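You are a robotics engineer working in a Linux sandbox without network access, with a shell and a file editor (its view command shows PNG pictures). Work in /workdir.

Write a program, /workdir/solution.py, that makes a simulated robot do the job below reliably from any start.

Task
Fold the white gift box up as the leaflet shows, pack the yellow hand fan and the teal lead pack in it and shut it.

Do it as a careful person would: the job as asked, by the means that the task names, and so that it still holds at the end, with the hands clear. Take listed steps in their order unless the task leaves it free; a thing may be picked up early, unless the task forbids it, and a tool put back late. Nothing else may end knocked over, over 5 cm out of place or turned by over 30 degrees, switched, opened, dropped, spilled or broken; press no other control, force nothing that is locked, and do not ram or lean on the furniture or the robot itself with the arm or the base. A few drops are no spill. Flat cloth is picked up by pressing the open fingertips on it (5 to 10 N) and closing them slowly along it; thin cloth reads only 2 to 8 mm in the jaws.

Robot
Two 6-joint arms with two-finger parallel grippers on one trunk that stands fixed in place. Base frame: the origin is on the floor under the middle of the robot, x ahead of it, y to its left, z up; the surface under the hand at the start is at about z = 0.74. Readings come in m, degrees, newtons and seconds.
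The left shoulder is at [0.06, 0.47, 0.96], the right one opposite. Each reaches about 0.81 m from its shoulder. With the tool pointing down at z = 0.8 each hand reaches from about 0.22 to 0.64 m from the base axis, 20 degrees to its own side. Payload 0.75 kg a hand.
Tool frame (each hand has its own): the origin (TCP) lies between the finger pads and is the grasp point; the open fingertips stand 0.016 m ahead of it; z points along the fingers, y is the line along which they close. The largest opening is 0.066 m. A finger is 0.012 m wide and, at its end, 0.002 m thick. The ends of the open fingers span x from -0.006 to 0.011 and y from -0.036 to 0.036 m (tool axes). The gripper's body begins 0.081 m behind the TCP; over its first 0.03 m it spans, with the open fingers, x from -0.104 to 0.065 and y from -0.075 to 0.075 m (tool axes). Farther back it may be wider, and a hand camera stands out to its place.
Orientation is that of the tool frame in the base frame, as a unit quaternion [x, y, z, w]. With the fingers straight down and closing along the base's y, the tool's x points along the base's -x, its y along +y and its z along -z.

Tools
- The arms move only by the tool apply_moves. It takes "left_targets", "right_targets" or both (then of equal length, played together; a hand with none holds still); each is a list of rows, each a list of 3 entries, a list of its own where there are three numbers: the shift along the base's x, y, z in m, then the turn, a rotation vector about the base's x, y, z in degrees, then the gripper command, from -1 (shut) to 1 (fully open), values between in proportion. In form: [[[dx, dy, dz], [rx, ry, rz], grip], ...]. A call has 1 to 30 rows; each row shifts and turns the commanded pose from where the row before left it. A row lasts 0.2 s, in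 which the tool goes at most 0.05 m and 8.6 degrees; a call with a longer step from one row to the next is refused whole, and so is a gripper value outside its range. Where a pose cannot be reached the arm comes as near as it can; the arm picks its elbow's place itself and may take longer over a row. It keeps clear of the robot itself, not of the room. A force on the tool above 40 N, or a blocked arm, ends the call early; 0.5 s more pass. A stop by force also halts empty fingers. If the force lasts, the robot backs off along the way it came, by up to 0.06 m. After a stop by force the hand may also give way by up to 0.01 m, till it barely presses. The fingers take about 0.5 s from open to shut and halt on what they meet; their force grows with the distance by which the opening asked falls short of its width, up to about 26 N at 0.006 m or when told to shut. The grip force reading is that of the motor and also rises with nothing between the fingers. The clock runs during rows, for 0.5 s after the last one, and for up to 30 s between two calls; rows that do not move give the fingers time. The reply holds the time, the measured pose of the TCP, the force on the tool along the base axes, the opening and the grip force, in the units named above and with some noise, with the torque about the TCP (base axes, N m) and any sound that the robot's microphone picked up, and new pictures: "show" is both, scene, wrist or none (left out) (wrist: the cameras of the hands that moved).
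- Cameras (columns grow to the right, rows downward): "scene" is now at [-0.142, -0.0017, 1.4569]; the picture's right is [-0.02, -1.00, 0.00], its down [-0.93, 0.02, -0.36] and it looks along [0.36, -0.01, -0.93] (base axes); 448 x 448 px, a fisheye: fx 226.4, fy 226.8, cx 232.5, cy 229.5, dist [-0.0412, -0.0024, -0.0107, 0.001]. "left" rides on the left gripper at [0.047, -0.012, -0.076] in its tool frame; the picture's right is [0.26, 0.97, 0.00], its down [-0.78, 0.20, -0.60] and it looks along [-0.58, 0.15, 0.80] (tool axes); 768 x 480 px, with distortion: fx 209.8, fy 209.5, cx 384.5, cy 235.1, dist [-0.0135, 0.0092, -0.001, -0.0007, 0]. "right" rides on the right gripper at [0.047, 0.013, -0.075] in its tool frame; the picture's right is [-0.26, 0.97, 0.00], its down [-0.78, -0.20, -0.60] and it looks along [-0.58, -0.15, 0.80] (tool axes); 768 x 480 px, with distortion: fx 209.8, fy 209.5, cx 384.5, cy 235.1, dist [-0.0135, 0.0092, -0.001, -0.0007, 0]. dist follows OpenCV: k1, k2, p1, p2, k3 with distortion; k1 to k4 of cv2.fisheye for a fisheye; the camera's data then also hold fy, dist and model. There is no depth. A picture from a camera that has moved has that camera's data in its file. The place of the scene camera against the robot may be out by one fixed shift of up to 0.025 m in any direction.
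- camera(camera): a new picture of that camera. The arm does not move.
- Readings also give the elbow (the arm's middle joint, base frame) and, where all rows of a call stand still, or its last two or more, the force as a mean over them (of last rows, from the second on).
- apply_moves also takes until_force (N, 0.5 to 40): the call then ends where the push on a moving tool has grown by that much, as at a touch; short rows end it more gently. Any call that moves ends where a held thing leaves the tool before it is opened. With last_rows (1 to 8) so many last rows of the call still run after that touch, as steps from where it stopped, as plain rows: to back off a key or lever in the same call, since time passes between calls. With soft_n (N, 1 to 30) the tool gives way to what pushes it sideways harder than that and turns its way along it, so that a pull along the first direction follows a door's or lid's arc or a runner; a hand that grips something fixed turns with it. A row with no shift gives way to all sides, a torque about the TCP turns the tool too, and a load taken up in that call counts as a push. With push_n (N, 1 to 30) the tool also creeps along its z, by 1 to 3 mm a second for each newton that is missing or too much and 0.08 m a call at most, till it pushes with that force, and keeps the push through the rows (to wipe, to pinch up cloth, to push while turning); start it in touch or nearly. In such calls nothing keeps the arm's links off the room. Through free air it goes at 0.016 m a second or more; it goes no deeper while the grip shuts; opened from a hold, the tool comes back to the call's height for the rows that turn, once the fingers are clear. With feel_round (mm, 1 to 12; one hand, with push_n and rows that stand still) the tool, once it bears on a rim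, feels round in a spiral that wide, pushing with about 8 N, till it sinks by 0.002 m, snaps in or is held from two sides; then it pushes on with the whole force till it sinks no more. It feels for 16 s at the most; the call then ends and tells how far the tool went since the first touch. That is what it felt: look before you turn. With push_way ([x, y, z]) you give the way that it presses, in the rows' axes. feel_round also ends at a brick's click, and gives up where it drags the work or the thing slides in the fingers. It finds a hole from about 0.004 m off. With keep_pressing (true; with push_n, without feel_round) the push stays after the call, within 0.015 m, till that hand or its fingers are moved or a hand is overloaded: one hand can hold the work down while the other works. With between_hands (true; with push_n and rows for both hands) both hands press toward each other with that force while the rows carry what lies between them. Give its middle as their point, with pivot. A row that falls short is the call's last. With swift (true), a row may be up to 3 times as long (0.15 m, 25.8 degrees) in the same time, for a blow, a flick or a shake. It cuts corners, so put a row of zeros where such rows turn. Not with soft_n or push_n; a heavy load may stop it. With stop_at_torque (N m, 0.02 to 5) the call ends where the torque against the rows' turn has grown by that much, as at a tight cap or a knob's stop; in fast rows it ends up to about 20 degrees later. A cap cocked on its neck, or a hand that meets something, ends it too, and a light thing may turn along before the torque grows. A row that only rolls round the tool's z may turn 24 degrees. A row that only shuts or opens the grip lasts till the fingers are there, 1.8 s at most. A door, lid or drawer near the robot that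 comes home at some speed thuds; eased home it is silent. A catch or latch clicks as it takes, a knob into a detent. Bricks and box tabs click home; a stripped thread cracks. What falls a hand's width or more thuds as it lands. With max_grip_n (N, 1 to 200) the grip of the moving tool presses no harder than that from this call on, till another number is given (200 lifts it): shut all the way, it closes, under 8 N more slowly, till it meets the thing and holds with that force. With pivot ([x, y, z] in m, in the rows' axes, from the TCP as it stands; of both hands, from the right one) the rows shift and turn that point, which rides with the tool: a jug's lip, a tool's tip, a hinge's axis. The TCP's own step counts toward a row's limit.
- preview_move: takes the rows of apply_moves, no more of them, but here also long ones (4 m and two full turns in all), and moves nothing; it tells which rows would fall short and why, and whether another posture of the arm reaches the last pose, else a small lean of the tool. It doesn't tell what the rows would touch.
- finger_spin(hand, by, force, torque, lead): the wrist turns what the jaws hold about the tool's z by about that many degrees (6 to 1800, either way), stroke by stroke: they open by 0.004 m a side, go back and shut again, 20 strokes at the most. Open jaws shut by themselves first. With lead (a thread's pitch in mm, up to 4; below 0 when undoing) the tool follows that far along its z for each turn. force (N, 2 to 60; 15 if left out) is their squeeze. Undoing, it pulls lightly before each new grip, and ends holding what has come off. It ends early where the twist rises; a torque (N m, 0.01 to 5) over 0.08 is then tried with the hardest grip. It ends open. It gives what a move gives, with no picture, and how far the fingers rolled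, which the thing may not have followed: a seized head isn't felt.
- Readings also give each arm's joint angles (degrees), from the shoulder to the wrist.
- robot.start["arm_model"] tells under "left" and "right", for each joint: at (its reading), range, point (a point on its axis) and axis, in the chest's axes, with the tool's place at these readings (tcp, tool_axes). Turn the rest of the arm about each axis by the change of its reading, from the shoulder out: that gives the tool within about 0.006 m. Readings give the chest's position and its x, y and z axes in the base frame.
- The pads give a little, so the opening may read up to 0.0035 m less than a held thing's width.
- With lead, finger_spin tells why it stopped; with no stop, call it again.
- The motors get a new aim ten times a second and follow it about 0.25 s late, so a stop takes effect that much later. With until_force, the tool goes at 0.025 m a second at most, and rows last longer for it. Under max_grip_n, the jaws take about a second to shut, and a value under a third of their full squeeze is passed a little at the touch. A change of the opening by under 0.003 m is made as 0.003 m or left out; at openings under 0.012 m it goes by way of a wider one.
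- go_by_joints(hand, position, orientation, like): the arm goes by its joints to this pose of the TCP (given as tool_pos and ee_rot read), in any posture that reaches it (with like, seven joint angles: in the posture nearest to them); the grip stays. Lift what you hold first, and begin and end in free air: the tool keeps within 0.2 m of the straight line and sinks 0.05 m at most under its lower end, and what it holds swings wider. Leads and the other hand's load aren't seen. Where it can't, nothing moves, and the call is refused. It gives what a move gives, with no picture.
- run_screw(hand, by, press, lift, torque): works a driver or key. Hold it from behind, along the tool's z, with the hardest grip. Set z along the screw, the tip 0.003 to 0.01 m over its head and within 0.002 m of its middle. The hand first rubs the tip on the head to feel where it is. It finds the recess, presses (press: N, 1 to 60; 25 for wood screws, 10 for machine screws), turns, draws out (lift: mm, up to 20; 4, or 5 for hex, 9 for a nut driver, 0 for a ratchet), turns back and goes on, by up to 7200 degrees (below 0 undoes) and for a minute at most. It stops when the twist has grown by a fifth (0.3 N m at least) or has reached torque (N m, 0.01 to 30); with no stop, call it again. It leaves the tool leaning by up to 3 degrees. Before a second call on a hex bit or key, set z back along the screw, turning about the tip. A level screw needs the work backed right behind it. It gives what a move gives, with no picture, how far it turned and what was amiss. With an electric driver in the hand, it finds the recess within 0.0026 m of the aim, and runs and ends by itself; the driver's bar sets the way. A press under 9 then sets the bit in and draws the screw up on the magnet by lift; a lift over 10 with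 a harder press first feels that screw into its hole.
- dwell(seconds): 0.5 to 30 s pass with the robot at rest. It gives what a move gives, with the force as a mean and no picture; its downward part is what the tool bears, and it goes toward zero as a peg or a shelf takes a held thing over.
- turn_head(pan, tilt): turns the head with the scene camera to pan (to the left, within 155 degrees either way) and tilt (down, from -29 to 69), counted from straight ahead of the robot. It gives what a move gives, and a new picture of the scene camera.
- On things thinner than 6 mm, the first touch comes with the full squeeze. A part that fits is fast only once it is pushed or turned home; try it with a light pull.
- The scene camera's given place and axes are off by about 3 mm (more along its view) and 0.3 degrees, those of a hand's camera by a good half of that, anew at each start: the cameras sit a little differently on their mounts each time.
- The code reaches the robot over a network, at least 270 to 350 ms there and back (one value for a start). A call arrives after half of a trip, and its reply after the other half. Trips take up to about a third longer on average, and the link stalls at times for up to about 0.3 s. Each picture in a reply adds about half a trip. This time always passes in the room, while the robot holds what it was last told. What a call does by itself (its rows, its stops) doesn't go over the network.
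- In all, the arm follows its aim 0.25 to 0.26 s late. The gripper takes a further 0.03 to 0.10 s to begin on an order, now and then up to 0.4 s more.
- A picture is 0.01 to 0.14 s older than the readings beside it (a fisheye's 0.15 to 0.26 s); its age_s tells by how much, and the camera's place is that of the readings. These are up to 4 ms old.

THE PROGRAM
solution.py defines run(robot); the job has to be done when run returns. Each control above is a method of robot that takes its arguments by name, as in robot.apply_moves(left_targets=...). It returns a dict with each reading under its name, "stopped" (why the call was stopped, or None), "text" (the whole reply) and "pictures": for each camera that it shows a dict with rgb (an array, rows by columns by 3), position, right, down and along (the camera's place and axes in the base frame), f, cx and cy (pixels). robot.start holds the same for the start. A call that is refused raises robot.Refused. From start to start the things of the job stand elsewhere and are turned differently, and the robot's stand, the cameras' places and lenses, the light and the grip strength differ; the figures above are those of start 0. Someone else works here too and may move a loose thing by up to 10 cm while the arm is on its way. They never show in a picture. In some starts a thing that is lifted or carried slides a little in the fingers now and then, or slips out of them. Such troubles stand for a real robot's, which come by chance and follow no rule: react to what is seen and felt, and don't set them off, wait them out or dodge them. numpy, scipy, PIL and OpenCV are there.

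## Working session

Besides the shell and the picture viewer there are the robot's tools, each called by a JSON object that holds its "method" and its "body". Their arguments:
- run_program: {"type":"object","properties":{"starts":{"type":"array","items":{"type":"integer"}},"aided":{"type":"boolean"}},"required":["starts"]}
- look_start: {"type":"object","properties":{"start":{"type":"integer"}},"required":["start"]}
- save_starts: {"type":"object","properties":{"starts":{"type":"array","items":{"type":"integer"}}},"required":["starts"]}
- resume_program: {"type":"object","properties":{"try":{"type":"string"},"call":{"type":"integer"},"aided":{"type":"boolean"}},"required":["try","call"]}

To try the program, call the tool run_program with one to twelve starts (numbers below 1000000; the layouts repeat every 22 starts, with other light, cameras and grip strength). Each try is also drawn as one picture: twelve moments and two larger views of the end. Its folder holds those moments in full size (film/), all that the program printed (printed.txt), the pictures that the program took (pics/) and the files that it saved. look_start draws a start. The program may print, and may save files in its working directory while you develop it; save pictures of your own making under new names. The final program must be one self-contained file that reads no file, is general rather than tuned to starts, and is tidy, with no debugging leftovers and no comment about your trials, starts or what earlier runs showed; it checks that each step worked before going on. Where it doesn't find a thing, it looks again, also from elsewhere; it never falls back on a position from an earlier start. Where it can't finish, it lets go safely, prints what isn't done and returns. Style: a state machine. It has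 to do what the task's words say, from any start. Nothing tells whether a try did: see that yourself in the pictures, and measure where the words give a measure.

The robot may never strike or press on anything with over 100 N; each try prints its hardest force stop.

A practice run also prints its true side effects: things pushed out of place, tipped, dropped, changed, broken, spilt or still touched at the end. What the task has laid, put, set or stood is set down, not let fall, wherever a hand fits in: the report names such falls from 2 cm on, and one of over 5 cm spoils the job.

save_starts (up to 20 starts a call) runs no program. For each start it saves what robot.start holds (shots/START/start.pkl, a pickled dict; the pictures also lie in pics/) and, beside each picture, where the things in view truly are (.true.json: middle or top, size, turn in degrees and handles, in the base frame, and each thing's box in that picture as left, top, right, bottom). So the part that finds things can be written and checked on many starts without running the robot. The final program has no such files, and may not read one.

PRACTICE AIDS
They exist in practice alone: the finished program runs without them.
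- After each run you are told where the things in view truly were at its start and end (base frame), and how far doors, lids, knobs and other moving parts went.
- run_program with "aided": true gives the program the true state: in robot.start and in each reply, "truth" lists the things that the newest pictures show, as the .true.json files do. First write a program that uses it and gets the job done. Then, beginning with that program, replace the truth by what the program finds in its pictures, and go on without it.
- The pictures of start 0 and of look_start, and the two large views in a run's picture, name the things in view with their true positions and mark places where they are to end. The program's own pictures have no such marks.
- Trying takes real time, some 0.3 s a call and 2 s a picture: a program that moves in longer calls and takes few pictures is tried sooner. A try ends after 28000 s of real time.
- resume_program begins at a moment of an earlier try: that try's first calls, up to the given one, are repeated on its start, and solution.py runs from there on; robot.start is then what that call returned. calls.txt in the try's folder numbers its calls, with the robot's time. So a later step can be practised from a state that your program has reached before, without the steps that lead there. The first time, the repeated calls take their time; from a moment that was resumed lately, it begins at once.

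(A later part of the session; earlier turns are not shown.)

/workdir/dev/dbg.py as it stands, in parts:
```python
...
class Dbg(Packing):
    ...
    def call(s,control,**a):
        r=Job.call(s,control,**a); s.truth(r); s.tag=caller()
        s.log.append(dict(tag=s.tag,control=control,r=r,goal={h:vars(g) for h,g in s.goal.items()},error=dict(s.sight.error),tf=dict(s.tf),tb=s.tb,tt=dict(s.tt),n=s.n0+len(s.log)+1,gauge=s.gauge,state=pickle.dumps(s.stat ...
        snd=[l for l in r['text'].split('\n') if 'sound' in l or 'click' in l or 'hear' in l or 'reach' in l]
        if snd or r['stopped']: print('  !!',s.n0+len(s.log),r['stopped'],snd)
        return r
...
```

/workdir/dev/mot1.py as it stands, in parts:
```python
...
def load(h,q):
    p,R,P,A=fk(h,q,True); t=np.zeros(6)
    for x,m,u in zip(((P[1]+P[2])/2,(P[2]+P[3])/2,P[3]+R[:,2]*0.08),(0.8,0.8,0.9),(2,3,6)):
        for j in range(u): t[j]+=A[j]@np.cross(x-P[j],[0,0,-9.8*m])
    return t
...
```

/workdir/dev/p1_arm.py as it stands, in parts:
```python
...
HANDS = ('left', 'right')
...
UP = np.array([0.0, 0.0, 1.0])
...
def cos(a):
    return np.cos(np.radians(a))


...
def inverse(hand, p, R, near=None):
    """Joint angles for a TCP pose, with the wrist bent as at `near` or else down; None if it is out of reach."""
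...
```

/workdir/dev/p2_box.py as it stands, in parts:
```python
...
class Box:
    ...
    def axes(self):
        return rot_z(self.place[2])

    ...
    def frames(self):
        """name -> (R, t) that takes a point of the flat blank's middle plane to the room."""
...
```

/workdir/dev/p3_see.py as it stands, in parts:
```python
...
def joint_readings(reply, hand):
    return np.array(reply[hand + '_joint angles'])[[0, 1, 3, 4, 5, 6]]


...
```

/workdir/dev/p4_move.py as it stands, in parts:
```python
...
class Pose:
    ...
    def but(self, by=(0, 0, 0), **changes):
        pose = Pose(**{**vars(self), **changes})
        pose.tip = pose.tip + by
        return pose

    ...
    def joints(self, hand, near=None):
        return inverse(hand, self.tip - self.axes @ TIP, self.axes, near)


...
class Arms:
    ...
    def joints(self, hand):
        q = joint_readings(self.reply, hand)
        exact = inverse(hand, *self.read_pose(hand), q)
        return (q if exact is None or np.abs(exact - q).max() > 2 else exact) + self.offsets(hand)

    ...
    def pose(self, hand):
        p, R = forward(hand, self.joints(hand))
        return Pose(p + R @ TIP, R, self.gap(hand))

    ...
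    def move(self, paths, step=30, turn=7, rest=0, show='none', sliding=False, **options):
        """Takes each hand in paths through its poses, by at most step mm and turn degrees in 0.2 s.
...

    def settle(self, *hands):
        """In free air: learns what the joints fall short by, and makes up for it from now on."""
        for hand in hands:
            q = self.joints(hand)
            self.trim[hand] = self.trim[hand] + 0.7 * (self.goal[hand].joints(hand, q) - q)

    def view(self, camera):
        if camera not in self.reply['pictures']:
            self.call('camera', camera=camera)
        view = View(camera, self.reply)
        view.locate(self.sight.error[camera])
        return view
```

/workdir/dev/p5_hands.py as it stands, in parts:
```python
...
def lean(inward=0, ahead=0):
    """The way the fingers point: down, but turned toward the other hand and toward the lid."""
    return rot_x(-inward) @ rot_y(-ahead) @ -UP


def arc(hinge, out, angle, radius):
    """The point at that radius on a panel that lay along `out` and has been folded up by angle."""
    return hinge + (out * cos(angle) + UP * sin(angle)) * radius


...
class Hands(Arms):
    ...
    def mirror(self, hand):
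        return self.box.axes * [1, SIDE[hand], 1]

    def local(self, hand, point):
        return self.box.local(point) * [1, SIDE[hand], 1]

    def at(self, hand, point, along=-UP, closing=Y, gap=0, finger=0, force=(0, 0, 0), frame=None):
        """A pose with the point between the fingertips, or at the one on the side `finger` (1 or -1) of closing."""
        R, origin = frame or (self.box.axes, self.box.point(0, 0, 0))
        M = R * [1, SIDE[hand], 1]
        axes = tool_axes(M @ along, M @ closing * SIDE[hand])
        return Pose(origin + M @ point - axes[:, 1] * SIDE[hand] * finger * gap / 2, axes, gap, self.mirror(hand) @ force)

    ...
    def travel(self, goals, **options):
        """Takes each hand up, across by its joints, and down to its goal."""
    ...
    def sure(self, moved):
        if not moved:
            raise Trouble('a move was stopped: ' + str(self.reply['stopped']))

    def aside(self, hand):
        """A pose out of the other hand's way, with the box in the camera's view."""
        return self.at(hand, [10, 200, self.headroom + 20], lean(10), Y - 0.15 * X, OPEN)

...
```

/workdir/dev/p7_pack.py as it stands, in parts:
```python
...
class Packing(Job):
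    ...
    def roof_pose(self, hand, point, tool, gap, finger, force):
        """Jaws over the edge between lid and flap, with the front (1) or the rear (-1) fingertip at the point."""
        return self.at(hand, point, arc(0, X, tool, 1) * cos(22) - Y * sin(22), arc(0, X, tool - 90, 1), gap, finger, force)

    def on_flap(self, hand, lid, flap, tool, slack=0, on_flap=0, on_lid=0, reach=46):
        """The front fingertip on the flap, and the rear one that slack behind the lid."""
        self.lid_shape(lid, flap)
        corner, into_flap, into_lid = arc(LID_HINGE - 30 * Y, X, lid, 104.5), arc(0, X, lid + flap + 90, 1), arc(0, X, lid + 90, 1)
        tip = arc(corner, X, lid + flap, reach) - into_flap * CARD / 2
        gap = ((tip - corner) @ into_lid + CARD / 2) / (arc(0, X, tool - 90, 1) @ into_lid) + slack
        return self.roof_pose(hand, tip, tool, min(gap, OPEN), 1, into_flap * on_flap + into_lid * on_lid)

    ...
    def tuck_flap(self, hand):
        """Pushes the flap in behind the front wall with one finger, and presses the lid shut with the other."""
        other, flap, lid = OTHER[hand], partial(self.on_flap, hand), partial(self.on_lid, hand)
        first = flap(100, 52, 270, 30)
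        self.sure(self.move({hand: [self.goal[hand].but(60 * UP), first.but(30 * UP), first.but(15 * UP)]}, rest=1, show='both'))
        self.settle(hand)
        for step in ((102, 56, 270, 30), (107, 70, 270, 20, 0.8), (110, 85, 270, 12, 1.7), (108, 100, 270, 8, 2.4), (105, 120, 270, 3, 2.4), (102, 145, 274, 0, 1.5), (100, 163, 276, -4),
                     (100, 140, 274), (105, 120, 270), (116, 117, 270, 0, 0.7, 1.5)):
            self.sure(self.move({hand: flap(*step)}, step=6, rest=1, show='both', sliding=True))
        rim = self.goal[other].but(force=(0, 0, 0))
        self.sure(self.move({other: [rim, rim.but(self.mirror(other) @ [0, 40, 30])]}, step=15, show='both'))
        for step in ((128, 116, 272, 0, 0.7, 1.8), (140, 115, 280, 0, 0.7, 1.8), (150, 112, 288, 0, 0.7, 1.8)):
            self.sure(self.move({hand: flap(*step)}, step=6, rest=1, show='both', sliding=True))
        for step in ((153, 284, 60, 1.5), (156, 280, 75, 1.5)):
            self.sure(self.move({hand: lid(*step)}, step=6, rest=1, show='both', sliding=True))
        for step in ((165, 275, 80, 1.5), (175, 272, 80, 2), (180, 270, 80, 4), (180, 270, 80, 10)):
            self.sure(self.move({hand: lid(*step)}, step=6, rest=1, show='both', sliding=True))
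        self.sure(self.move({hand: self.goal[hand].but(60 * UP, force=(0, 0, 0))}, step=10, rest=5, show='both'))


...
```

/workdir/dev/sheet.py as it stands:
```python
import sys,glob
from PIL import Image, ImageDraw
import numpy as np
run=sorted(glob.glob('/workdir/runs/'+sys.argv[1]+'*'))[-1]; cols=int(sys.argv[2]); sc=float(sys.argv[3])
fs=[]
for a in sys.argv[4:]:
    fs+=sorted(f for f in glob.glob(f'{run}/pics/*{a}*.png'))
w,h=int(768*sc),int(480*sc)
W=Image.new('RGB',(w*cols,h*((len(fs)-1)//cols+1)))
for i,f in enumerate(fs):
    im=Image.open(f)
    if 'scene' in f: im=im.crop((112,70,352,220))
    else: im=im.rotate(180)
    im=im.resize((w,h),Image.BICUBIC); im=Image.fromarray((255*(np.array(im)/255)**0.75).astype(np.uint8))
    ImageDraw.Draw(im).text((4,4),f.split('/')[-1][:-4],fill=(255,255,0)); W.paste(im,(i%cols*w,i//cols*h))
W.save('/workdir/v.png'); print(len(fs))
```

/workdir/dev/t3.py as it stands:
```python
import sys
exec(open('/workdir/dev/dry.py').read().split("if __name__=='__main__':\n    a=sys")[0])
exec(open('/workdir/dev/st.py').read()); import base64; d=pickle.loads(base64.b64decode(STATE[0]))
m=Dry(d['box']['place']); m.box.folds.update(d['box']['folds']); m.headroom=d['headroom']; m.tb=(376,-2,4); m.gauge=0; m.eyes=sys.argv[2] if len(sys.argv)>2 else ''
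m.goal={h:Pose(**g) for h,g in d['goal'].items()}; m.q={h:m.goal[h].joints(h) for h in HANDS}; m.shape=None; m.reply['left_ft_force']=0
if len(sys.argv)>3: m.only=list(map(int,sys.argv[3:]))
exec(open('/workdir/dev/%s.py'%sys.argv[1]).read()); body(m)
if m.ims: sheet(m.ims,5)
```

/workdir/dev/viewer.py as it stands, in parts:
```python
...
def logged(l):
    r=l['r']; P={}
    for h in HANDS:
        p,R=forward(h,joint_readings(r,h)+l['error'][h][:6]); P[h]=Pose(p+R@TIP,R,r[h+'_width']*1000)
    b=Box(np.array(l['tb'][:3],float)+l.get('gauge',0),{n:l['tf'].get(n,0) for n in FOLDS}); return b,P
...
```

{"method": "resume_program", "body": {"try": "059_start2", "call": 197, "aided": true}}

```text
start 2: the program ran to its end; ended at 656 s after 39 calls; force stops 0; side effects: none; picture: runs/063_start2/film.png
truly, at the start (base frame, m): white gift box middle [0.312, 0.018, 0.741], turned -86.0 degrees; yellow hand fan middle [0.448, 0.446, 0.774], turned -15.0 degrees; white gift box inside top [0.316, 0.018, 0.742], turned -86.0 degrees; teal lead pack middle [0.44, -0.285, 0.751], turned -155.0 degrees; white gift box left back ear middle [0.393, 0.163, 0.741], turned to 0.0 degrees (shut 90.0, open 0.0); white gift box left lid wing middle [0.484, 0.167, 0.741], turned to 0.0 degrees (shut 90.0, open 0.0); white gift box left inner wall middle [0.298, 0.253, 0.741], turned to 0.0 degrees (shut 90.0, open 0.0); white gift box right outer wall middle [0.322, -0.138, 0.741], turned to -0.0 degrees (shut 90.0, open 0.0); white gift box right back ear middle [0.41, -0.116, 0.741], turned to 0.0 degrees (shut 90.0, open 0.0); white gift box left wall top middle [0.3, 0.214, 0.741], turned to 0.0 degrees (shut 90.0, open 0.0); white gift box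 back wall middle [0.403, 0.024, 0.741], turned to -0.0 degrees (shut 90.0, open 0.0); white gift box right wall top middle [0.324, -0.177, 0.741], turned to 0.0 degrees (shut 90.0, open 0.0); white gift box left outer wall middle [0.303, 0.174, 0.741], turned to -0.0 degrees (shut 90.0, open 0.0); white gift box right front ear middle [0.232, -0.127, 0.741], turned to -0.0 degrees (shut 90.0, open 0.0); white gift box front wall middle [0.222, 0.013, 0.741], turned to -0.0 degrees (shut 90.0, open 0.0); white gift box right inner wall middle [0.327, -0.216, 0.741], turned to 0.0 degrees (shut 90.0, open 0.0)
truly, at the end (base frame, m): white gift box middle [0.374, -0.001, 0.741], turned -91.0 degrees; white gift box left wall top middle [0.376, 0.115, 0.816], turned to 87.2 degrees (shut 90.0, open 0.0); white gift box right wall top middle [0.372, -0.117, 0.816], turned to 95.7 degrees (shut 90.0, open 0.0); white gift box left lid wing middle [0.37, 0.11, 0.806], turned to 89.3 degrees (shut 90.0, open 0.0); white gift box right lid wing middle [0.365, -0.111, 0.806], turned to 88.8 degrees (shut 90.0, open 0.0); white gift box left outer wall middle [0.376, 0.118, 0.779], turned to 89.7 degrees (shut 90.0, open 0.0); white gift box right outer wall middle [0.372, -0.119, 0.779], turned to 89.7 degrees (shut 90.0, open 0.0); white gift box right inner wall middle [0.372, -0.114, 0.779], turned to 84.0 degrees (shut 90.0, open 0.0); white gift box lid middle [0.377, -0.001, 0.833], turned to 70.0 degrees (shut 90.0, open 0.0); white gift box tuck flap middle [0.325, 0.0, 0.816], turned to 104.7 degrees (shut 90.0, open 0.0); white gift box back wall middle [0.427, -0.002, 0.779], turned to 91.0 degrees (shut 90.0, open 0.0); white gift box front wall middle [0.32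, 0.0, 0.778], turned to 89.4 degrees (shut 90.0, open 0.0); gift box leaflet middle [0.762, 0.002, 0.873], turned -92.0 degrees
truly, parts that move: white gift box left back ear turns from 90 (shut) to 0 (open) degrees: 0 at the start, 0 to 89.5 on the way, 89.5 at the end; white gift box left lid wing turns from 90 (shut) to 0 (open) degrees: 0 at the start, 0 to 89.3 on the way, 89.3 at the end; white gift box left inner wall turns from 90 (shut) to 0 (open) degrees: 0 at the start, 0 to 92.2 on the way, 92.2 at the end; white gift box right outer wall turns from 90 (shut) to 0 (open) degrees: -0 at the start, -0 to 89.8 on the way, 89.7 at the end; white gift box right back ear turns from 90 (shut) to 0 (open) degrees: 0 at the start, 0 to 89.5 on the way, 89.5 at the end; white gift box left wall top turns from 90 (shut) to 0 (open) degrees: 0 at the start, 0 to 87.4 on the way, 87.2 at the end; white gift box back wall turns from 90 (shut) to 0 (open) degrees: -0 at the start, -0 to 91 on the way, 91 at the end; white gift box right wall top turns from 90 (shut) to 0 (open) degrees: 0 at the start, 0 to 96.2 on the way, 95.7 at the end
#198 travel<pinch_wing r e[ 3 -1 20] | 
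#199 pinch_wing<swing_lid r e[ 0  0 -2] w0.8 | rw=88
#200 swing_lid r e[ 2 -2  2] w0.8 | box=(389,2,0.0,1) lid=-37 rw=92
#201 travel<swing_lid | box=(390,2,0.0,2)
#202 swing_lid l e[ 1  1 -1] w1.0 | box=(390,1,0.0,2)
#203 swing_lid r e[ 3 -2  3] | rw=82
#204 swing_lid r e[ 1 -3  2] | box=(391,0,0.0,1)
#205 swing_lid r e[-3  2 -4] | box=(389,1,1.0,2) flap=2 lid=-40 ri=86 rt=94
#206 swing_lid l e[-1 -2  1] w1.0 | box=(390,0,0.0,1) flap=16 lid=-14
#207 swing_lid l e[-2 -1 -1] w1.0 | box=(391,-1,0.0,1) flap=43 lid=9
#208 swing_lid l e[ 0 -1  0] w1.0 | box=(390,-1,0.0,1) flap=70 lid=21 rw=84
#209 swing_lid l e[-1 -1 -1] w1.0 | box=(391,-1,0.0,1) flap=92 rw=88
#210 swing_lid l e[-2 -1 -3] w1.0 | box=(390,-1,0.0,0) flap=69 rw=85
#211 swing_lid l e[-2 -1 -3] w1.0 | flap=53 lid=16 rw=82
#212 swing_lid l e[ 0 -1 -1] | flap=48 lid=7
#213 tuck_flap l e[ 0 -1 20] | 
#214 tuck_flap l e[ 1 -1  6] | flap=55 lid=12
#215 tuck_flap l e[-1  0 -9] | flap=75 lid=23 rt=96 rw=85
#216 tuck_flap l e[ 1  1 -8] | flap=88 lid=27 rw=87
#217 tuck_flap l e[  4   3 -12] | flap=112
#218 tuck_flap l e[ 10   9 -15] | flap=138 lid=24 rw=85
#219 tuck_flap l e[ 10   8 -14] | flap=155 lid=9 rw=82
#220 tuck_flap l e[  4   5 -13] | back=91 box=(390,-2,0.0,0) flap=172 lid=15
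#221 tuck_flap l e[  1   4 -16] | box=(390,-1,0.0,0) flap=150
#222 tuck_flap l e[  2   3 -13] | box=(389,-1,0.0,1) flap=135 lid=17 ri=84
#223 tuck_flap l e[ -4   0 -11] | box=(389,-1,0.0,0) flap=124 lid=36 rw=88
#224 tuck_flap r e[ 1 -1  1] | box=(388,-1,1.0,0) flap=122
#225 tuck_flap l e[ -6   0 -10] | flap=116 lid=53
#226 tuck_flap l e[-5  0 -9] | flap=113 lid=65
#227 tuck_flap l e[-3  0 -9] | flap=110 lid=74
#228 tuck_flap l e[ -3   3 -10] | box=(375,-1,-1.0,0) flap=103 front=87 lid=71
#229 tuck_flap l e[ -4   2 -13] | box=(374,-1,-1.0,0) front=89 lid=75
#230 tuck_flap l e[ -3   3 -14] | flap=94 lid=86
#231 tuck_flap l e[-2  3 -7] | lid=92
#232 tuck_flap l e[-1  3 -1] | 
#233 tuck_flap l e[-1  4 -1] | 
#234 tuck_flap l e[  0   3 -13] | flap=105 lid=70
#236 travel l e[  1   0 -11] | 
real 165 (374, -1, -1.0, 0) back=91 flap=105 front=89 lbe=90 lfe=90 li=92 lo=90 lt=87 lw=89 lid=70 rbe=90 rfe=90 ri=84 ro=90 rt=96 rw=89
```

```bash
cd /workdir && python3 - <<'E'
import pickle,glob,numpy as np
L=pickle.load(open('runs/063_start2/log.pkl','rb'))
for l in L:
    if l['n'] in(198,213): print(l['r']['text'][:1500]); print()
E
grep -n "^ *\(198\|213\)" -A1 runs/063_start2/calls.txt | cut -c1-2500
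```

```text
time_s: 546.4
left_tool_pos: [0.3967, 0.2075, 0.9516]
left_ee_rot: [-0.083, 0.993, -0.081, -0.017]
left_ft_force: [5.9, -4.8, 0.4]
left_moment: [0.09, 0.11, -0.01]
left_width: 0.066
left_grip_force: 0.1
left_joint angles: [34.0, 12.9, 0.0, 94.6, 9.1, 68.4, 40.5]
left_elbow: [0.1639, 0.4002, 1.2389]
right_tool_pos: [0.4981, -0.1077, 0.939]
right_ee_rot: [0.007, 0.999, 0.046, -0.012]
right_ft_force: [6.3, 5.5, 3.2]
right_moment: [-0.11, 0.17, 0.01]
right_width: 0.0498
right_grip_force: 0.0
right_joint angles: [37.8, 47.4, 0.0, 39.1, 5.0, 91.3, 38.8]
right_elbow: [0.2658, -0.3099, 1.1189]
right joints allow a turn about the tool's z of: [130.0, -210.0]
chest position: [0.0002, -0.0, 0.96]
chest axes: [[1.0, 0.0, 0.0], [0.0, 1.0, 0.0], [0.0, 0.0, 1.0]]
head pan, tilt: [0.1, 61.9]

time_s: 594.1
left_tool_pos: [0.4152, -0.0169, 0.9893]
left_ee_rot: [0.698, -0.689, 0.138, 0.138]
left_ft_force: [2.2, -2.0, 1.6]
left_moment: [0.13, 0.17, -0.04]
left_width: 0.066
left_grip_force: 0.0
left_joint angles: [49.2, 41.6, 0.0, 42.9, 14.7, 78.4, 139.0]
left_elbow: [0.219, 0.286, 1.145]
right_tool_pos: [0.3492, -0.128, 0.8253]
right_ee_rot: [0.596, 0.595, 0.384, -0.379]
right_ft_force: [0.5, 2.1, 17.8]
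right_moment: [0.16, 0.07, -0.11]
right_width: 0.0
right_grip_force: 25.3
right_joint angles: [29.2, 31.8, 0.0, 124.5, 107.1, 55.7, 24.6]
right_elbow: [0.2421, -0.368, 1.1842]
left joints allow a turn about the tool's z of: [310.0, -30.0]
chest position: [0.0, 0.0001, 0.96]
chest axes: [[1.0, 0.0, 0.0002], [0.0, 1.0, -0.0001], [-0.0002, 0.0001, 1.0]]
head pan, tilt: [0.1, 61.9]

198:198 546.4 s apply_moves
199-199 549.9 s apply_moves
--
213:213 594.1 s apply_moves
214-214 596.4 s apply_moves
```

```bash
cd /workdir && cat > dev/aim.py <<'E'
import sys,glob
exec(open('/workdir/dev/viewer.py').read().split("if __name__")[0])
np.set_printoptions(precision=1,suppress=True,linewidth=200)
L=pickle.load(open(sorted(glob.glob(f'/workdir/runs/{sys.argv[1]}*'))[-1]+'/log.pkl','rb'))
h=sys.argv[2]
for l in L:
    if str(l['n']) in sys.argv[3:]:
        st=pickle.loads(l['state']); r=l['r']; q=joint_readings(r,h); a=inverse(h,*st['aim'][h],q)
        print(l['n'],r['time_s'],'aim',st['aim'][h][0],'read',np.array(r[h+'_tool_pos'])*1000,'q',q,'aim-q',a-q,'trim',st['trim'][h],'lean',st['lean'][h])
E
python3 dev/aim.py 063 right 198 199 200; python3 dev/aim.py 063 left 212 213 214 215 216 234 235 236
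```

```text
198 546.4 aim [ 497.9 -106.5  951.7] read [ 498.1 -107.7  939. ] q [37.8 47.4 39.1  5.  91.3 38.8] aim-q [ 0.2 -1.5  0.3 -0.3 -0.4 -0. ] trim [-0.   0.2 -0.4 -0.1  0.5  0.2] lean [ 1. -1.  1. -1. -1. -1.]
199 549.9 aim [ 495.4 -104.6  868. ] read [ 493.9 -106.2  861.4] q [38.3 50.5 48.   4.9 81.5 38.7] aim-q [ 0.  -0.6 -0.2 -0.  -0.1 -0.1] trim [-0.   0.2 -0.4 -0.1  0.5  0.2] lean [ 1.   1.   1.  -0.2 -1.  -1. ]
200 552.8 aim [ 441.7 -107.2  908.9] read [ 439.9 -108.3  885.6] q [ 57.7  27.9  98.3 -63.1  45.9 104.7] aim-q [ 0.1 -2.6  0.3 -0.7  0.3  0.6] trim [-0.   0.2 -0.4 -0.1  0.5  0.2] lean [ 1. -1.  1. -1.  1.  1.]
212 589.5 aim [390.6 158.9 955.9] read [391.1 156.8 938.3] q [ 18.9  29.2 120.4 107.   81.7 -34.4] aim-q [-0.3 -2.5  0.5  0.1  0.4 -0.2] trim [-0.  -0.1  0.3  0.1 -0.2  0.1] lean [-1. -1.  1. -1.  1. -1.]
213 594.1 aim [ 414.1  -17.2 1003.8] read [415.2 -16.9 989.3] q [ 49.2  41.6  42.9  14.7  78.4 139. ] aim-q [ 0.  -1.7  0.5  0.2 -0.7 -0.2] trim [-0.  -0.1  0.3  0.1 -0.2  0.1] lean [ 1. -1.  1.  1. -1. -1.]
214 596.4 aim [409.3 -17.5 969.3] read [410.9 -17.1 955.4] q [ 49.5  41.5  49.3  14.9  73.2 138. ] aim-q [ 0.2 -1.7  0.8  0.1 -0.5 -0.2] trim [-0.   1.   0.7 -0.  -0.4 -0.1] lean [ 1. -1.  1.  1. -1. -1.]
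215 598.6 aim [396.9 -17.2 949.7] read [396.7 -16.3 922.8] q [ 50.6  40.6  56.9  15.1  67.7 137.6] aim-q [ 0.1 -2.6 -0.  -0.2  0.2 -0.1] trim [-0.   1.   0.7 -0.  -0.4 -0.1] lean [ 1. -1.  1.  1. -1. -1.]
216 600.6 aim [395.2 -14.3 931.4] read [392.4 -15.3 907.8] q [ 51.   40.4  60.1  15.1  64.9 137.4] aim-q [-0.1 -2.6  0.6 -0.5 -0.5 -0.3] trim [-0.   1.   0.7 -0.  -0.4 -0.1] lean [ 1. -1.  1.  1. -1. -1.]
234 639.7 aim [331.5 -18.6 908.8] read [328.  -13.6 876.9] q [ 56.8  34.2  77.4  14.7  53.2 140.4] aim-q [-0.1 -2.9 -0.8  0.2  0.3  0.3] trim [-0.   1.   0.7 -0.  -0.4 -0.1] lean [-1. -1. -1. -1.  1.  1.]
235 650.8 aim [331.5 -18.6 908.8] read [329.3 -14.7 882. ] q [ 56.7  33.8  77.1  14.7  53.3 140.4] aim-q [ 0.  -2.5 -0.5  0.2  0.2  0.3] trim [-0.   1.   0.7 -0.  -0.4 -0.1] lean [-1. -1. -1. -1.  1.  1.]
236 655.1 aim [396.  209.8 957. ] read [397.6 207.7 940.3] q [33.9 14.5 94.6  9.3 68.2 40. ] aim-q [-0.  -2.7  0.6 -0.3 -0.   0.2] trim [-0.   1.   0.7 -0.  -0.4 -0.1] lean [-1. -1.  1. -1.  1. -1.]
```

```bash
cd /workdir
python3 - <<'E'
s=open('dev/p4_move.py').read()
a=s.index("    def settle("); b=s.index("    def view(")
s=s[:a]+'''    def shortfall(self, hand):
        q = self.joints(hand)
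        return self.goal[hand].joints(hand, q) - q

    def settle(self, *hands):
        """In free air: nudges the joints that friction has caught off their goal, and learns what they still fall short by."""
        caught = [hand for hand in hands if np.linalg.norm(self.goal[hand].tip - self.pose(hand).tip) > 3]
        for hand in caught:
            short = self.shortfall(hand)
            self.lean[hand] = np.where(np.abs(short) > 0.12, np.sign(short), self.lean[hand])
        if caught:
            self.move({hand: self.goal[hand] for hand in caught}, rest=2)
        for hand in hands:
            self.trim[hand] = self.trim[hand] + 0.7 * np.clip(self.shortfall(hand), -0.5, 0.5)

'''+s[b:]
open('dev/p4_move.py','w').write(s)
s=open('dev/p7_pack.py').read()
s=s.replace("""(108, 100, 270, 8, 2.4), (105, 120, 270, 3, 2.4), (102, 145, 274, 0, 1.5), (100, 163, 276, -4),
                     (100, 140, 274), (105, 120, 270), (116, 117, 270, 0, 0.7, 1.5)):""","""(110, 100, 270, 6, 2.3), (112, 113, 270, 0, 2.4, 0.8), (118, 114, 270, 0, 2.4, 1.8)):""")
s=s.replace("((128, 116, 272, 0, 0.7, 1.8), (140, 115, 280, 0, 0.7, 1.8), (150, 112, 288, 0, 0.7, 1.8))","((128, 114, 272, 0, 2.4, 1.8), (140, 114, 280, 0, 2.4, 1.8), (150, 112, 288, 0, 2.2, 1.8))")
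open('dev/p7_pack.py','w').write(s)
E
./mr b7 059_start2 197
```

```text
look<look 543.5
```

{"method": "resume_program", "body": {"try": "059_start2", "call": 197, "aided": true}}

```text
start 2: the program ran to its end; ended at 650 s after 37 calls; force stops 0; side effects: gb fan does not stay where it was left; picture: runs/064_start2/film.png
truly, at the start (base frame, m): white gift box middle [0.312, 0.018, 0.741], turned -86.0 degrees; yellow hand fan middle [0.448, 0.446, 0.774], turned -15.0 degrees; white gift box inside top [0.316, 0.018, 0.742], turned -86.0 degrees; teal lead pack middle [0.44, -0.285, 0.751], turned -155.0 degrees; white gift box left back ear middle [0.393, 0.163, 0.741], turned to 0.0 degrees (shut 90.0, open 0.0); white gift box left lid wing middle [0.484, 0.167, 0.741], turned to 0.0 degrees (shut 90.0, open 0.0); white gift box left inner wall middle [0.298, 0.253, 0.741], turned to 0.0 degrees (shut 90.0, open 0.0); white gift box right outer wall middle [0.322, -0.138, 0.741], turned to -0.0 degrees (shut 90.0, open 0.0); white gift box right back ear middle [0.41, -0.116, 0.741], turned to 0.0 degrees (shut 90.0, open 0.0); white gift box left wall top middle [0.3, 0.214, 0.741], turned to 0.0 degrees (shut 90.0, open 0.0); white gift box back wall middle [0.403, 0.024, 0.741], turned to -0.0 degrees (shut 90.0, open 0.0); white gift box right wall top middle [0.324, -0.177, 0.741], turned to 0.0 degrees (shut 90.0, open 0.0); white gift box left outer wall middle [0.303, 0.174, 0.741], turned to -0.0 degrees (shut 90.0, open 0.0); white gift box right front ear middle [0.232, -0.127, 0.741], turned to -0.0 degrees (shut 90.0, open 0.0); white gift box front wall middle [0.222, 0.013, 0.741], turned to -0.0 degrees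 (shut 90.0, open 0.0); white gift box right inner wall middle [0.327, -0.216, 0.741], turned to 0.0 degrees (shut 90.0, open 0.0)
truly, at the end (base frame, m): white gift box middle [0.421, 0.002, 0.741], turned -91.0 degrees; yellow hand fan middle [0.416, 0.004, 0.778], turned 87.0 degrees; white gift box inside top [0.425, 0.002, 0.742], turned -91.0 degrees; teal lead pack middle [0.452, 0.062, 0.753], turned 98.0 degrees; white gift box right lid wing middle [0.418, -0.109, 0.84], turned to 88.4 degrees (shut 90.0, open 0.0); white gift box left lid wing middle [0.421, 0.112, 0.84], turned to 89.2 degrees (shut 90.0, open 0.0); white gift box right wall top middle [0.42, -0.114, 0.816], turned to 95.1 degrees (shut 90.0, open 0.0); white gift box left wall top middle [0.423, 0.118, 0.816], turned to 87.3 degrees (shut 90.0, open 0.0); white gift box right outer wall middle [0.42, -0.117, 0.779], turned to 89.7 degrees (shut 90.0, open 0.0); white gift box left outer wall middle [0.423, 0.12, 0.779], turned to 89.7 degrees (shut 90.0, open 0.0); white gift box tuck flap middle [0.375, 0.002, 0.893], turned to 60.7 degrees (shut 90.0, open 0.0); white gift box lid middle [0.442, 0.002, 0.857], turned to 37.6 degrees (shut 90.0, open 0.0); white gift box front wall middle [0.368, 0.002, 0.778], turned to 90.7 degrees (shut 90.0, open 0.0); gift box leaflet middle [0.762, 0.002, 0.873], turned -92.0 degrees
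truly, parts that move: white gift box left back ear turns from 90 (shut) to 0 (open) degrees: 0 at the start, 0 to 89.5 on the way, 89.5 at the end; white gift box left lid wing turns from 90 (shut) to 0 (open) degrees: 0 at the start, 0 to 89.2 on the way, 89.2 at the end; white gift box left inner wall turns from 90 (shut) to 0 (open) degrees: 0 at the start, 0 to 92.2 on the way, 92.2 at the end; white gift box right outer wall turns from 90 (shut) to 0 (open) degrees: -0 at the start, -0 to 89.7 on the way, 89.7 at the end; white gift box right back ear turns from 90 (shut) to 0 (open) degrees: 0 at the start, 0 to 89.5 on the way, 89.5 at the end; white gift box left wall top turns from 90 (shut) to 0 (open) degrees: 0 at the start, 0 to 87.4 on the way, 87.3 at the end; white gift box back wall turns from 90 (shut) to 0 (open) degrees: -0 at the start, -0 to 91 on the way, 90.6 at the end; white gift box right wall top turns from 90 (shut) to 0 (open) degrees: 0 at the start, 0 to 95.6 on the way, 95.1 at the end
#198 travel<pinch_wing r e[ 3 -1 20] | 
#199 pinch_wing<swing_lid r e[ 0  0 -2] w0.8 | rw=88
#200 swing_lid r e[ 2 -2  2] w0.8 | box=(390,2,0.0,1) lid=-37 rw=92
#201 travel<swing_lid | box=(390,2,0.0,2)
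#202 swing_lid l e[ 1  2 -2] w1.0 | box=(390,1,0.0,2)
#203 swing_lid r e[ 3 -2  3] | box=(391,1,0.0,2) rw=82
#204 swing_lid r e[ 2 -2  2] | 
#205 settle<swing_lid r e[ 1 -2  1] | box=(391,1,0.0,1)
#206 swing_lid r e[-2  2 -4] | box=(390,1,0.0,1) flap=2 ri=87 rt=94
#207 swing_lid l e[-1 -1  0] w1.0 | box=(390,0,0.0,1) flap=15 lid=-13
#208 swing_lid l e[-1 -1 -2] w1.0 | box=(391,-1,-1.0,1) flap=42 lid=11
#209 swing_lid l e[1 0 0] w1.0 | box=(391,-1,0.0,1) flap=70 lid=21 ri=85 rt=96 rw=84
#210 swing_lid l e[-1 -1 -1] w1.0 | box=(391,-1,-1.0,1) flap=92 rw=88
#211 swing_lid l e[-1 -1 -3] w1.0 | box=(392,-1,-1.0,0) flap=68 rw=86
#212 swing_lid l e[-2  0 -4] w1.0 | box=(391,-1,-1.0,0) flap=51 lid=18 rw=82
#213 swing_lid l e[ 1  0 -1] | flap=47 lid=10
#214 tuck_flap l e[ 2  0 19] | box=(391,-2,-1.0,0)
#215 settle<tuck_flap l e[ 1  0 -5] | 
#216 tuck_flap l e[2 1 5] | flap=51 lid=13
#217 tuck_flap l e[3 1 5] | flap=60 lid=21 rw=84
#218 tuck_flap l e[3 1 5] | flap=67 lid=29 rw=88
#219 tuck_flap l e[4 2 4] | flap=90 lid=31
#220 tuck_flap l e[5 2 3] | flap=109 lid=36
#221 tuck_flap l e[2 2 3] | lid=42
#222 tuck_flap r e[ 1 -2  1] | box=(393,-2,0.0,0) flap=104
#223 tuck_flap l e[4 2 3] | lid=51
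#224 tuck_flap l e[9 5 2] | box=(414,0,0.0,0) flap=84 lid=62
#225 tuck_flap l e[9 5 2] | lid=69
#226 tuck_flap l e[-2 -1  3] | back=91 flap=60 lid=71
#227 tuck_flap l e[-2  1  1] | lid=73
#228 tuck_flap l e[-2  0  1] | lid=78
#229 tuck_flap l e[-3  1 -1] | lid=85
#230 tuck_flap l e[-4  1 -1] | front=91 lid=87
#231 tuck_flap l e[-5  5 -8] | box=(416,1,1.0,0) flap=65
#232 tuck_flap l e[2 0 3] | box=(421,2,-1.0,0) flap=62 lid=46
#234 travel | lid=38
real 176 (421, 2, -1.0, 0) back=91 flap=61 front=91 lbe=90 lfe=90 li=92 lo=90 lt=87 lw=89 lid=38 rbe=90 rfe=90 ri=85 ro=90 rt=95 rw=88
```

```bash
cd /workdir && cat > dev/roof.py <<'E'
import sys,glob
exec(open('/workdir/dev/viewer.py').read().split("if __name__")[0])
np.set_printoptions(precision=1,suppress=True,linewidth=200)
L=pickle.load(open(sorted(glob.glob(f'/workdir/runs/{sys.argv[1]}*'))[-1]+'/log.pkl','rb'))
for l in L:
    if int(sys.argv[2])<=l['n']<=int(sys.argv[3]):
        b,P=logged(l); p=P['left']; F=b.frames(); t=[p.tip+s*p.axes[:,1]*p.gap/2 for s in(1,-1)]; t.sort(key=lambda a:a[0])
        f=(t[0]-F['flap'][1])@F['flap'][0]; r=(t[1]-F['lid'][1])@F['lid'][0]; tip=b.local(F['flap'][0]@[302.5,0,0]+F['flap'][1])
        print(l['n'],'lid %.0f flap %.0f gap %.1f | front r %.0f off %.1f | rear from corner %.0f off %.1f | flap tip x %.0f z %.0f'%(b.folds['lid'],b.folds['flap'],p.gap,f[0]-233,-f[2],233-r[0],-r[2],tip[0],tip[2]),l['tb'])
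E
python3 dev/roof.py 064 215 226; echo;  python3 dev/roof.py 063 214 230
```

```text
215 lid 10 flap 48 gap 66.0 | front r 55 off 2.9 | rear from corner -27 off 26.6 | flap tip x -24 z 216 (391, -2, -1.0, 0)
216 lid 13 flap 51 gap 66.0 | front r 48 off 3.6 | rear from corner -18 off 28.9 | flap tip x -35 z 207 (391, -2, -1.0, 0)
217 lid 21 flap 60 gap 66.0 | front r 43 off 3.5 | rear from corner -2 off 26.7 | flap tip x -53 z 185 (391, -2, -1.0, 0)
218 lid 29 flap 67 gap 63.0 | front r 32 off 3.1 | rear from corner 14 off 26.9 | flap tip x -67 z 160 (391, -2, -1.0, 0)
219 lid 31 flap 90 gap 55.5 | front r 27 off 3.5 | rear from corner 24 off 21.2 | flap tip x -58 z 131 (391, -2, -1.0, 0)
220 lid 36 flap 109 gap 47.5 | front r 27 off 3.2 | rear from corner 31 off 13.6 | flap tip x -44 z 108 (391, -2, -1.0, 0)
221 lid 42 flap 108 gap 47.5 | front r 27 off 3.0 | rear from corner 36 off 10.0 | flap tip x -47 z 97 (391, -2, -1.0, 0)
222 lid 41 flap 104 gap 47.5 | front r 30 off 2.6 | rear from corner 34 off 7.9 | flap tip x -51 z 102 (393, -2, 0.0, 0)
223 lid 51 flap 103 gap 54.0 | front r 29 off 2.8 | rear from corner 43 off 8.9 | flap tip x -55 z 83 (393, -2, 0.0, 0)
224 lid 62 flap 84 gap 57.0 | front r 34 off 3.9 | rear from corner 36 off 2.4 | flap tip x -77 z 69 (414, 0, 0.0, 0)
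225 lid 69 flap 83 gap 60.0 | front r 36 off 3.7 | rear from corner 37 off 3.5 | flap tip x -77 z 53 (414, 0, 0.0, 0)
226 lid 71 flap 60 gap 64.3 | front r 46 off 17.6 | rear from corner 16 off 3.7 | flap tip x -99 z 62 (414, 0, 0.0, 0)

214 lid 12 flap 55 gap 66.0 | front r 52 off 3.4 | rear from corner -20 off 24.5 | flap tip x -32 z 206 (390, -1, 0.0, 0)
215 lid 23 flap 75 gap 66.0 | front r 41 off 3.4 | rear from corner 12 off 22.1 | flap tip x -56 z 163 (390, -1, 0.0, 0)
216 lid 27 flap 88 gap 63.3 | front r 39 off 3.5 | rear from corner 25 off 16.9 | flap tip x -58 z 139 (390, -1, 0.0, 0)
217 lid 28 flap 112 gap 56.8 | front r 39 off 3.4 | rear from corner 37 off 13.2 | flap tip x -39 z 117 (390, -1, 0.0, 0)
218 lid 24 flap 138 gap 45.5 | front r 47 off 3.2 | rear from corner 50 off 8.8 | flap tip x -6 z 107 (390, -1, 0.0, 0)
219 lid 9 flap 155 gap 28.3 | front r 60 off 3.5 | rear from corner 55 off -0.7 | flap tip x 19 z 113 (390, -1, 0.0, 0)
220 lid 15 flap 172 gap 10.3 | front r 55 off 2.8 | rear from corner 56 off -0.4 | flap tip x 33 z 107 (390, -2, 0.0, 0)
221 lid 14 flap 150 gap 31.0 | front r 56 off 4.1 | rear from corner 53 off -0.9 | flap tip x 8 z 110 (390, -1, 0.0, 0)
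222 lid 17 flap 135 gap 40.5 | front r 51 off 4.1 | rear from corner 45 off -0.6 | flap tip x -12 z 114 (389, -1, 0.0, 1)
223 lid 36 flap 124 gap 45.0 | front r 39 off 3.5 | rear from corner 46 off 1.0 | flap tip x -34 z 93 (389, -1, 0.0, 0)
224 lid 36 flap 122 gap 45.5 | front r 40 off 3.0 | rear from corner 46 off 0.7 | flap tip x -36 z 95 (388, -1, 1.0, 0)
225 lid 53 flap 116 gap 50.8 | front r 31 off 2.7 | rear from corner 52 off 1.6 | flap tip x -44 z 69 (388, -1, 1.0, 0)
226 lid 65 flap 113 gap 54.0 | front r 29 off 2.8 | rear from corner 54 off 2.2 | flap tip x -44 z 49 (388, -1, 1.0, 0)
227 lid 74 flap 110 gap 57.3 | front r 28 off 2.9 | rear from corner 55 off 2.8 | flap tip x -43 z 33 (388, -1, 1.0, 0)
228 lid 71 flap 103 gap 66.0 | front r 31 off 5.9 | rear from corner 57 off 2.8 | flap tip x -53 z 39 (375, -1, -1.0, 0)
229 lid 75 flap 102 gap 66.0 | front r 19 off 22.3 | rear from corner 43 off 2.9 | flap tip x -52 z 31 (374, -1, -1.0, 0)
230 lid 86 flap 94 gap 66.0 | front r 3 off 28.9 | rear from corner 37 off 3.5 | flap tip x -51 z 12 (374, -1, -1.0, 0)
```

```bash
cd /workdir && python3 - <<'E'
s=open('dev/p7_pack.py').read()
s=s.replace("return self.at(hand, point, arc(0, X, tool, 1) * cos(22)","return self.at(hand, point + 2.3 * UP, arc(0, X, tool, 1) * cos(22)")
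s=s.replace("def on_flap(self, hand, lid, flap, tool, slack=0, on_flap=0, on_lid=0, reach=46):","def on_flap(self, hand, lid, flap, tool, reach, slack=0, on_flap=0, on_lid=0):")
a=s.index("        first = flap(100"); b=s.index("        for step in ((153, 284")
s=s[:a]+'''        first = flap(100, 48, 270, 58, 30)
        self.sure(self.move({hand: [self.goal[hand].but(60 * UP), first.but(30 * UP), first.but(15 * UP)]}, rest=1, show='both'))
        self.settle(hand)
        for step in ((101, 50, 270, 58, 30), (110, 58, 270, 58, 30, 0.6), (116, 70, 270, 57, 20, 1.1), (117, 85, 270, 56, 12, 1.7), (117, 100, 270, 55, 6, 2.1),
                     (120, 114, 270, 51, 0, 2.2, 0.8), (126, 116, 272, 49, 0, 2.3, 1.5)):
            self.sure(self.move({hand: flap(*step)}, step=6, rest=1, show='both', sliding=True))
        rim = self.goal[other].but(force=(0, 0, 0))
        self.sure(self.move({other: [rim, rim.but(self.mirror(other) @ [0, 40, 30])]}, step=15, show='both'))
        for step in ((138, 116, 280, 49, 0, 2.3, 1.6), (150, 113, 290, 47, 0, 2.2, 1.6)):
            self.sure(self.move({hand: flap(*step)}, step=6, rest=1, show='both', sliding=True))
'''+s[b:]
open('dev/p7_pack.py','w').write(s)
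E
./mr b7 064_start2 213; cat > dev/b8.py <<'E'
def body(m):
    m.quiet=False; m.tuck_flap('left')
    m.call('dwell',seconds=10); m.travel({h:m.aside(h) for h in HANDS},rest=1,show='both')
E
./mr b8 064_start2 213; timeout 200 python3 dev/t3.py b8
```

```text
swing_lid 590.7
swing_lid 590.7
```

{"method": "resume_program", "body": {"try": "064_start2", "call": 213, "aided": true}}

```text
start 2: the program ran to its end; ended at 650 s after 21 calls; force stops 0; side effects: none; picture: runs/065_start2/film.png
truly, at the start (base frame, m): white gift box middle [0.312, 0.018, 0.741], turned -86.0 degrees; yellow hand fan middle [0.448, 0.446, 0.774], turned -15.0 degrees; white gift box inside top [0.316, 0.018, 0.742], turned -86.0 degrees; teal lead pack middle [0.44, -0.285, 0.751], turned -155.0 degrees; white gift box left back ear middle [0.393, 0.163, 0.741], turned to 0.0 degrees (shut 90.0, open 0.0); white gift box left lid wing middle [0.484, 0.167, 0.741], turned to 0.0 degrees (shut 90.0, open 0.0); white gift box left inner wall middle [0.298, 0.253, 0.741], turned to 0.0 degrees (shut 90.0, open 0.0); white gift box right outer wall middle [0.322, -0.138, 0.741], turned to -0.0 degrees (shut 90.0, open 0.0); white gift box right back ear middle [0.41, -0.116, 0.741], turned to 0.0 degrees (shut 90.0, open 0.0); white gift box left wall top middle [0.3, 0.214, 0.741], turned to 0.0 degrees (shut 90.0, open 0.0); white gift box back wall middle [0.403, 0.024, 0.741], turned to -0.0 degrees (shut 90.0, open 0.0); white gift box right wall top middle [0.324, -0.177, 0.741], turned to 0.0 degrees (shut 90.0, open 0.0); white gift box left outer wall middle [0.303, 0.174, 0.741], turned to -0.0 degrees (shut 90.0, open 0.0); white gift box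 right front ear middle [0.232, -0.127, 0.741], turned to -0.0 degrees (shut 90.0, open 0.0); white gift box front wall middle [0.222, 0.013, 0.741], turned to -0.0 degrees (shut 90.0, open 0.0); white gift box right inner wall middle [0.327, -0.216, 0.741], turned to 0.0 degrees (shut 90.0, open 0.0)
truly, at the end (base frame, m): white gift box right wall top middle [0.4, -0.117, 0.816], turned to 95.2 degrees (shut 90.0, open 0.0); white gift box left wall top middle [0.397, 0.115, 0.816], turned to 87.3 degrees (shut 90.0, open 0.0); white gift box right lid wing middle [0.401, -0.112, 0.786], turned to 89.0 degrees (shut 90.0, open 0.0); white gift box left lid wing middle [0.399, 0.109, 0.786], turned to 89.3 degrees (shut 90.0, open 0.0); white gift box right outer wall middle [0.4, -0.12, 0.779], turned to 89.7 degrees (shut 90.0, open 0.0); white gift box left outer wall middle [0.397, 0.117, 0.779], turned to 89.7 degrees (shut 90.0, open 0.0); white gift box right inner wall middle [0.4, -0.115, 0.779], turned to 84.5 degrees (shut 90.0, open 0.0); white gift box left inner wall middle [0.397, 0.112, 0.779], turned to 92.2 degrees (shut 90.0, open 0.0); white gift box lid middle [0.399, -0.001, 0.814], turned to 91.5 degrees (shut 90.0, open 0.0); white gift box back wall middle [0.452, -0.001, 0.779], turned to 90.8 degrees (shut 90.0, open 0.0); white gift box front wall middle [0.345, -0.002, 0.778], turned to 89.4 degrees (shut 90.0, open 0.0); white gift box tuck flap middle [0.347, -0.002, 0.777], turned to 88.2 degrees (shut 90.0, open 0.0); gift box leaflet middle [0.762, 0.002, 0.873], turned -92.0 degrees
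truly, parts that move: white gift box left back ear turns from 90 (shut) to 0 (open) degrees: 0 at the start, 0 to 89.5 on the way, 89.5 at the end; white gift box left lid wing turns from 90 (shut) to 0 (open) degrees: 0 at the start, 0 to 89.3 on the way, 89.3 at the end; white gift box left inner wall turns from 90 (shut) to 0 (open) degrees: 0 at the start, 0 to 92.2 on the way, 92.2 at the end; white gift box right outer wall turns from 90 (shut) to 0 (open) degrees: -0 at the start, -0 to 89.7 on the way, 89.7 at the end; white gift box right back ear turns from 90 (shut) to 0 (open) degrees: 0 at the start, 0 to 89.5 on the way, 89.5 at the end; white gift box left wall top turns from 90 (shut) to 0 (open) degrees: 0 at the start, 0 to 87.4 on the way, 87.3 at the end; white gift box back wall turns from 90 (shut) to 0 (open) degrees: -0 at the start, -0 to 91 on the way, 90.8 at the end; white gift box right wall top turns from 90 (shut) to 0 (open) degrees: 0 at the start, 0 to 95.6 on the way, 95.2 at the end
#214 tuck_flap l e[ 1  1 18] | box=(391,-2,-1.0,0)
#215 settle<tuck_flap l e[ 2 -1  0] | 
#216 tuck_flap l e[2 1 2] | flap=50
#217 tuck_flap l e[1 0 1] | flap=57 lid=20 rw=84
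#218 tuck_flap l e[2 1 1] | flap=59 lid=31 rw=88
#219 tuck_flap l e[2 2 0] | flap=73 lid=35
#220 tuck_flap l e[ 5  4 -2] | flap=96
#221 tuck_flap l e[ 5  5 -3] | flap=114 lid=40
#222 tuck_flap l e[6 4 0] | back=88 flap=116
#223 tuck_flap r e[1 0 1] | back=90 box=(399,-2,1.0,0) flap=108 lid=42
#224 tuck_flap l e[ 7  4 -1] | lid=54
#225 tuck_flap l e[8 5 0] | lid=63
#226 tuck_flap l e[-1  2 -1] | flap=105 lid=68
#227 tuck_flap l e[-2 -1 -1] | lid=70
#228 tuck_flap l e[-3  1 -2] | flap=100 lid=78
#229 tuck_flap l e[-2  2 -4] | flap=92 lid=87
#230 tuck_flap l e[-1  4 -4] | flap=88 lid=92
#231 tuck_flap l e[-1  4 -4] | 
#232 tuck_flap l e[ 1  2 -1] | box=(399,-1,1.0,0)
real 134 (399, -1, 1.0, 0) back=91 flap=88 front=89 lbe=90 lfe=90 li=92 lo=90 lt=87 lw=89 lid=92 rbe=90 rfe=90 ri=84 ro=90 rt=95 rw=89
```

```bash
cd /workdir
python3 dev/roof.py 065 215 228; python3 dev/sheet.py 065 3 0.5 234_
```

```text
215 lid 9 flap 47 gap 66.0 | front r 70 off 11.2 | rear from corner -45 off 21.0 | flap tip x -23 z 217 (391, -2, -1.0, 0)
216 lid 11 flap 50 gap 66.0 | front r 62 off 3.1 | rear from corner -30 off 19.2 | flap tip x -29 z 212 (391, -2, -1.0, 0)
217 lid 20 flap 57 gap 66.0 | front r 62 off 4.1 | rear from corner -14 off 12.3 | flap tip x -52 z 188 (391, -2, -1.0, 0)
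218 lid 31 flap 59 gap 66.0 | front r 51 off 2.8 | rear from corner 6 off 14.1 | flap tip x -71 z 164 (391, -2, -1.0, 0)
219 lid 35 flap 73 gap 66.0 | front r 43 off 3.4 | rear from corner 22 off 13.8 | flap tip x -73 z 139 (391, -2, -1.0, 0)
220 lid 36 flap 96 gap 66.0 | front r 41 off 2.6 | rear from corner 40 off 13.2 | flap tip x -58 z 115 (391, -2, -1.0, 0)
221 lid 40 flap 114 gap 55.5 | front r 40 off 2.9 | rear from corner 48 off 6.2 | flap tip x -41 z 96 (391, -2, -1.0, 0)
222 lid 41 flap 116 gap 55.5 | front r 42 off 2.8 | rear from corner 49 off 5.6 | flap tip x -40 z 93 (391, -2, -1.0, 0)
223 lid 42 flap 108 gap 55.3 | front r 41 off 3.4 | rear from corner 44 off 2.8 | flap tip x -50 z 94 (399, -2, 1.0, 0)
224 lid 54 flap 109 gap 58.5 | front r 42 off 4.1 | rear from corner 49 off 2.2 | flap tip x -51 z 72 (399, -2, 1.0, 0)
225 lid 63 flap 108 gap 58.5 | front r 41 off 4.4 | rear from corner 48 off 2.4 | flap tip x -51 z 55 (399, -2, 1.0, 0)
226 lid 68 flap 105 gap 65.8 | front r 28 off 30.4 | rear from corner 32 off 2.5 | flap tip x -52 z 44 (399, -2, 1.0, 0)
227 lid 70 flap 105 gap 65.5 | front r 18 off 48.5 | rear from corner 15 off 2.4 | flap tip x -52 z 41 (399, -2, 1.0, 0)
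228 lid 78 flap 100 gap 65.5 | front r 5 off 55.5 | rear from corner 9 off 2.8 | flap tip x -52 z 26 (399, -2, 1.0, 0)Traceback (most recent call last):
    fh = fp.fileno()
         ^^^^^^^^^
AttributeError: '_idat' object has no attribute 'fileno'

During handling of the above exception, another exception occurred:

Traceback (most recent call last):
  File "/workdir/dev/sheet.py", line 16, in <module>
    W.save('/workdir/v.png'); print(len(fs))
    ~~~~~~^^^^^^^^^^^^^^^^^^
ValueError: cannot write empty image
```

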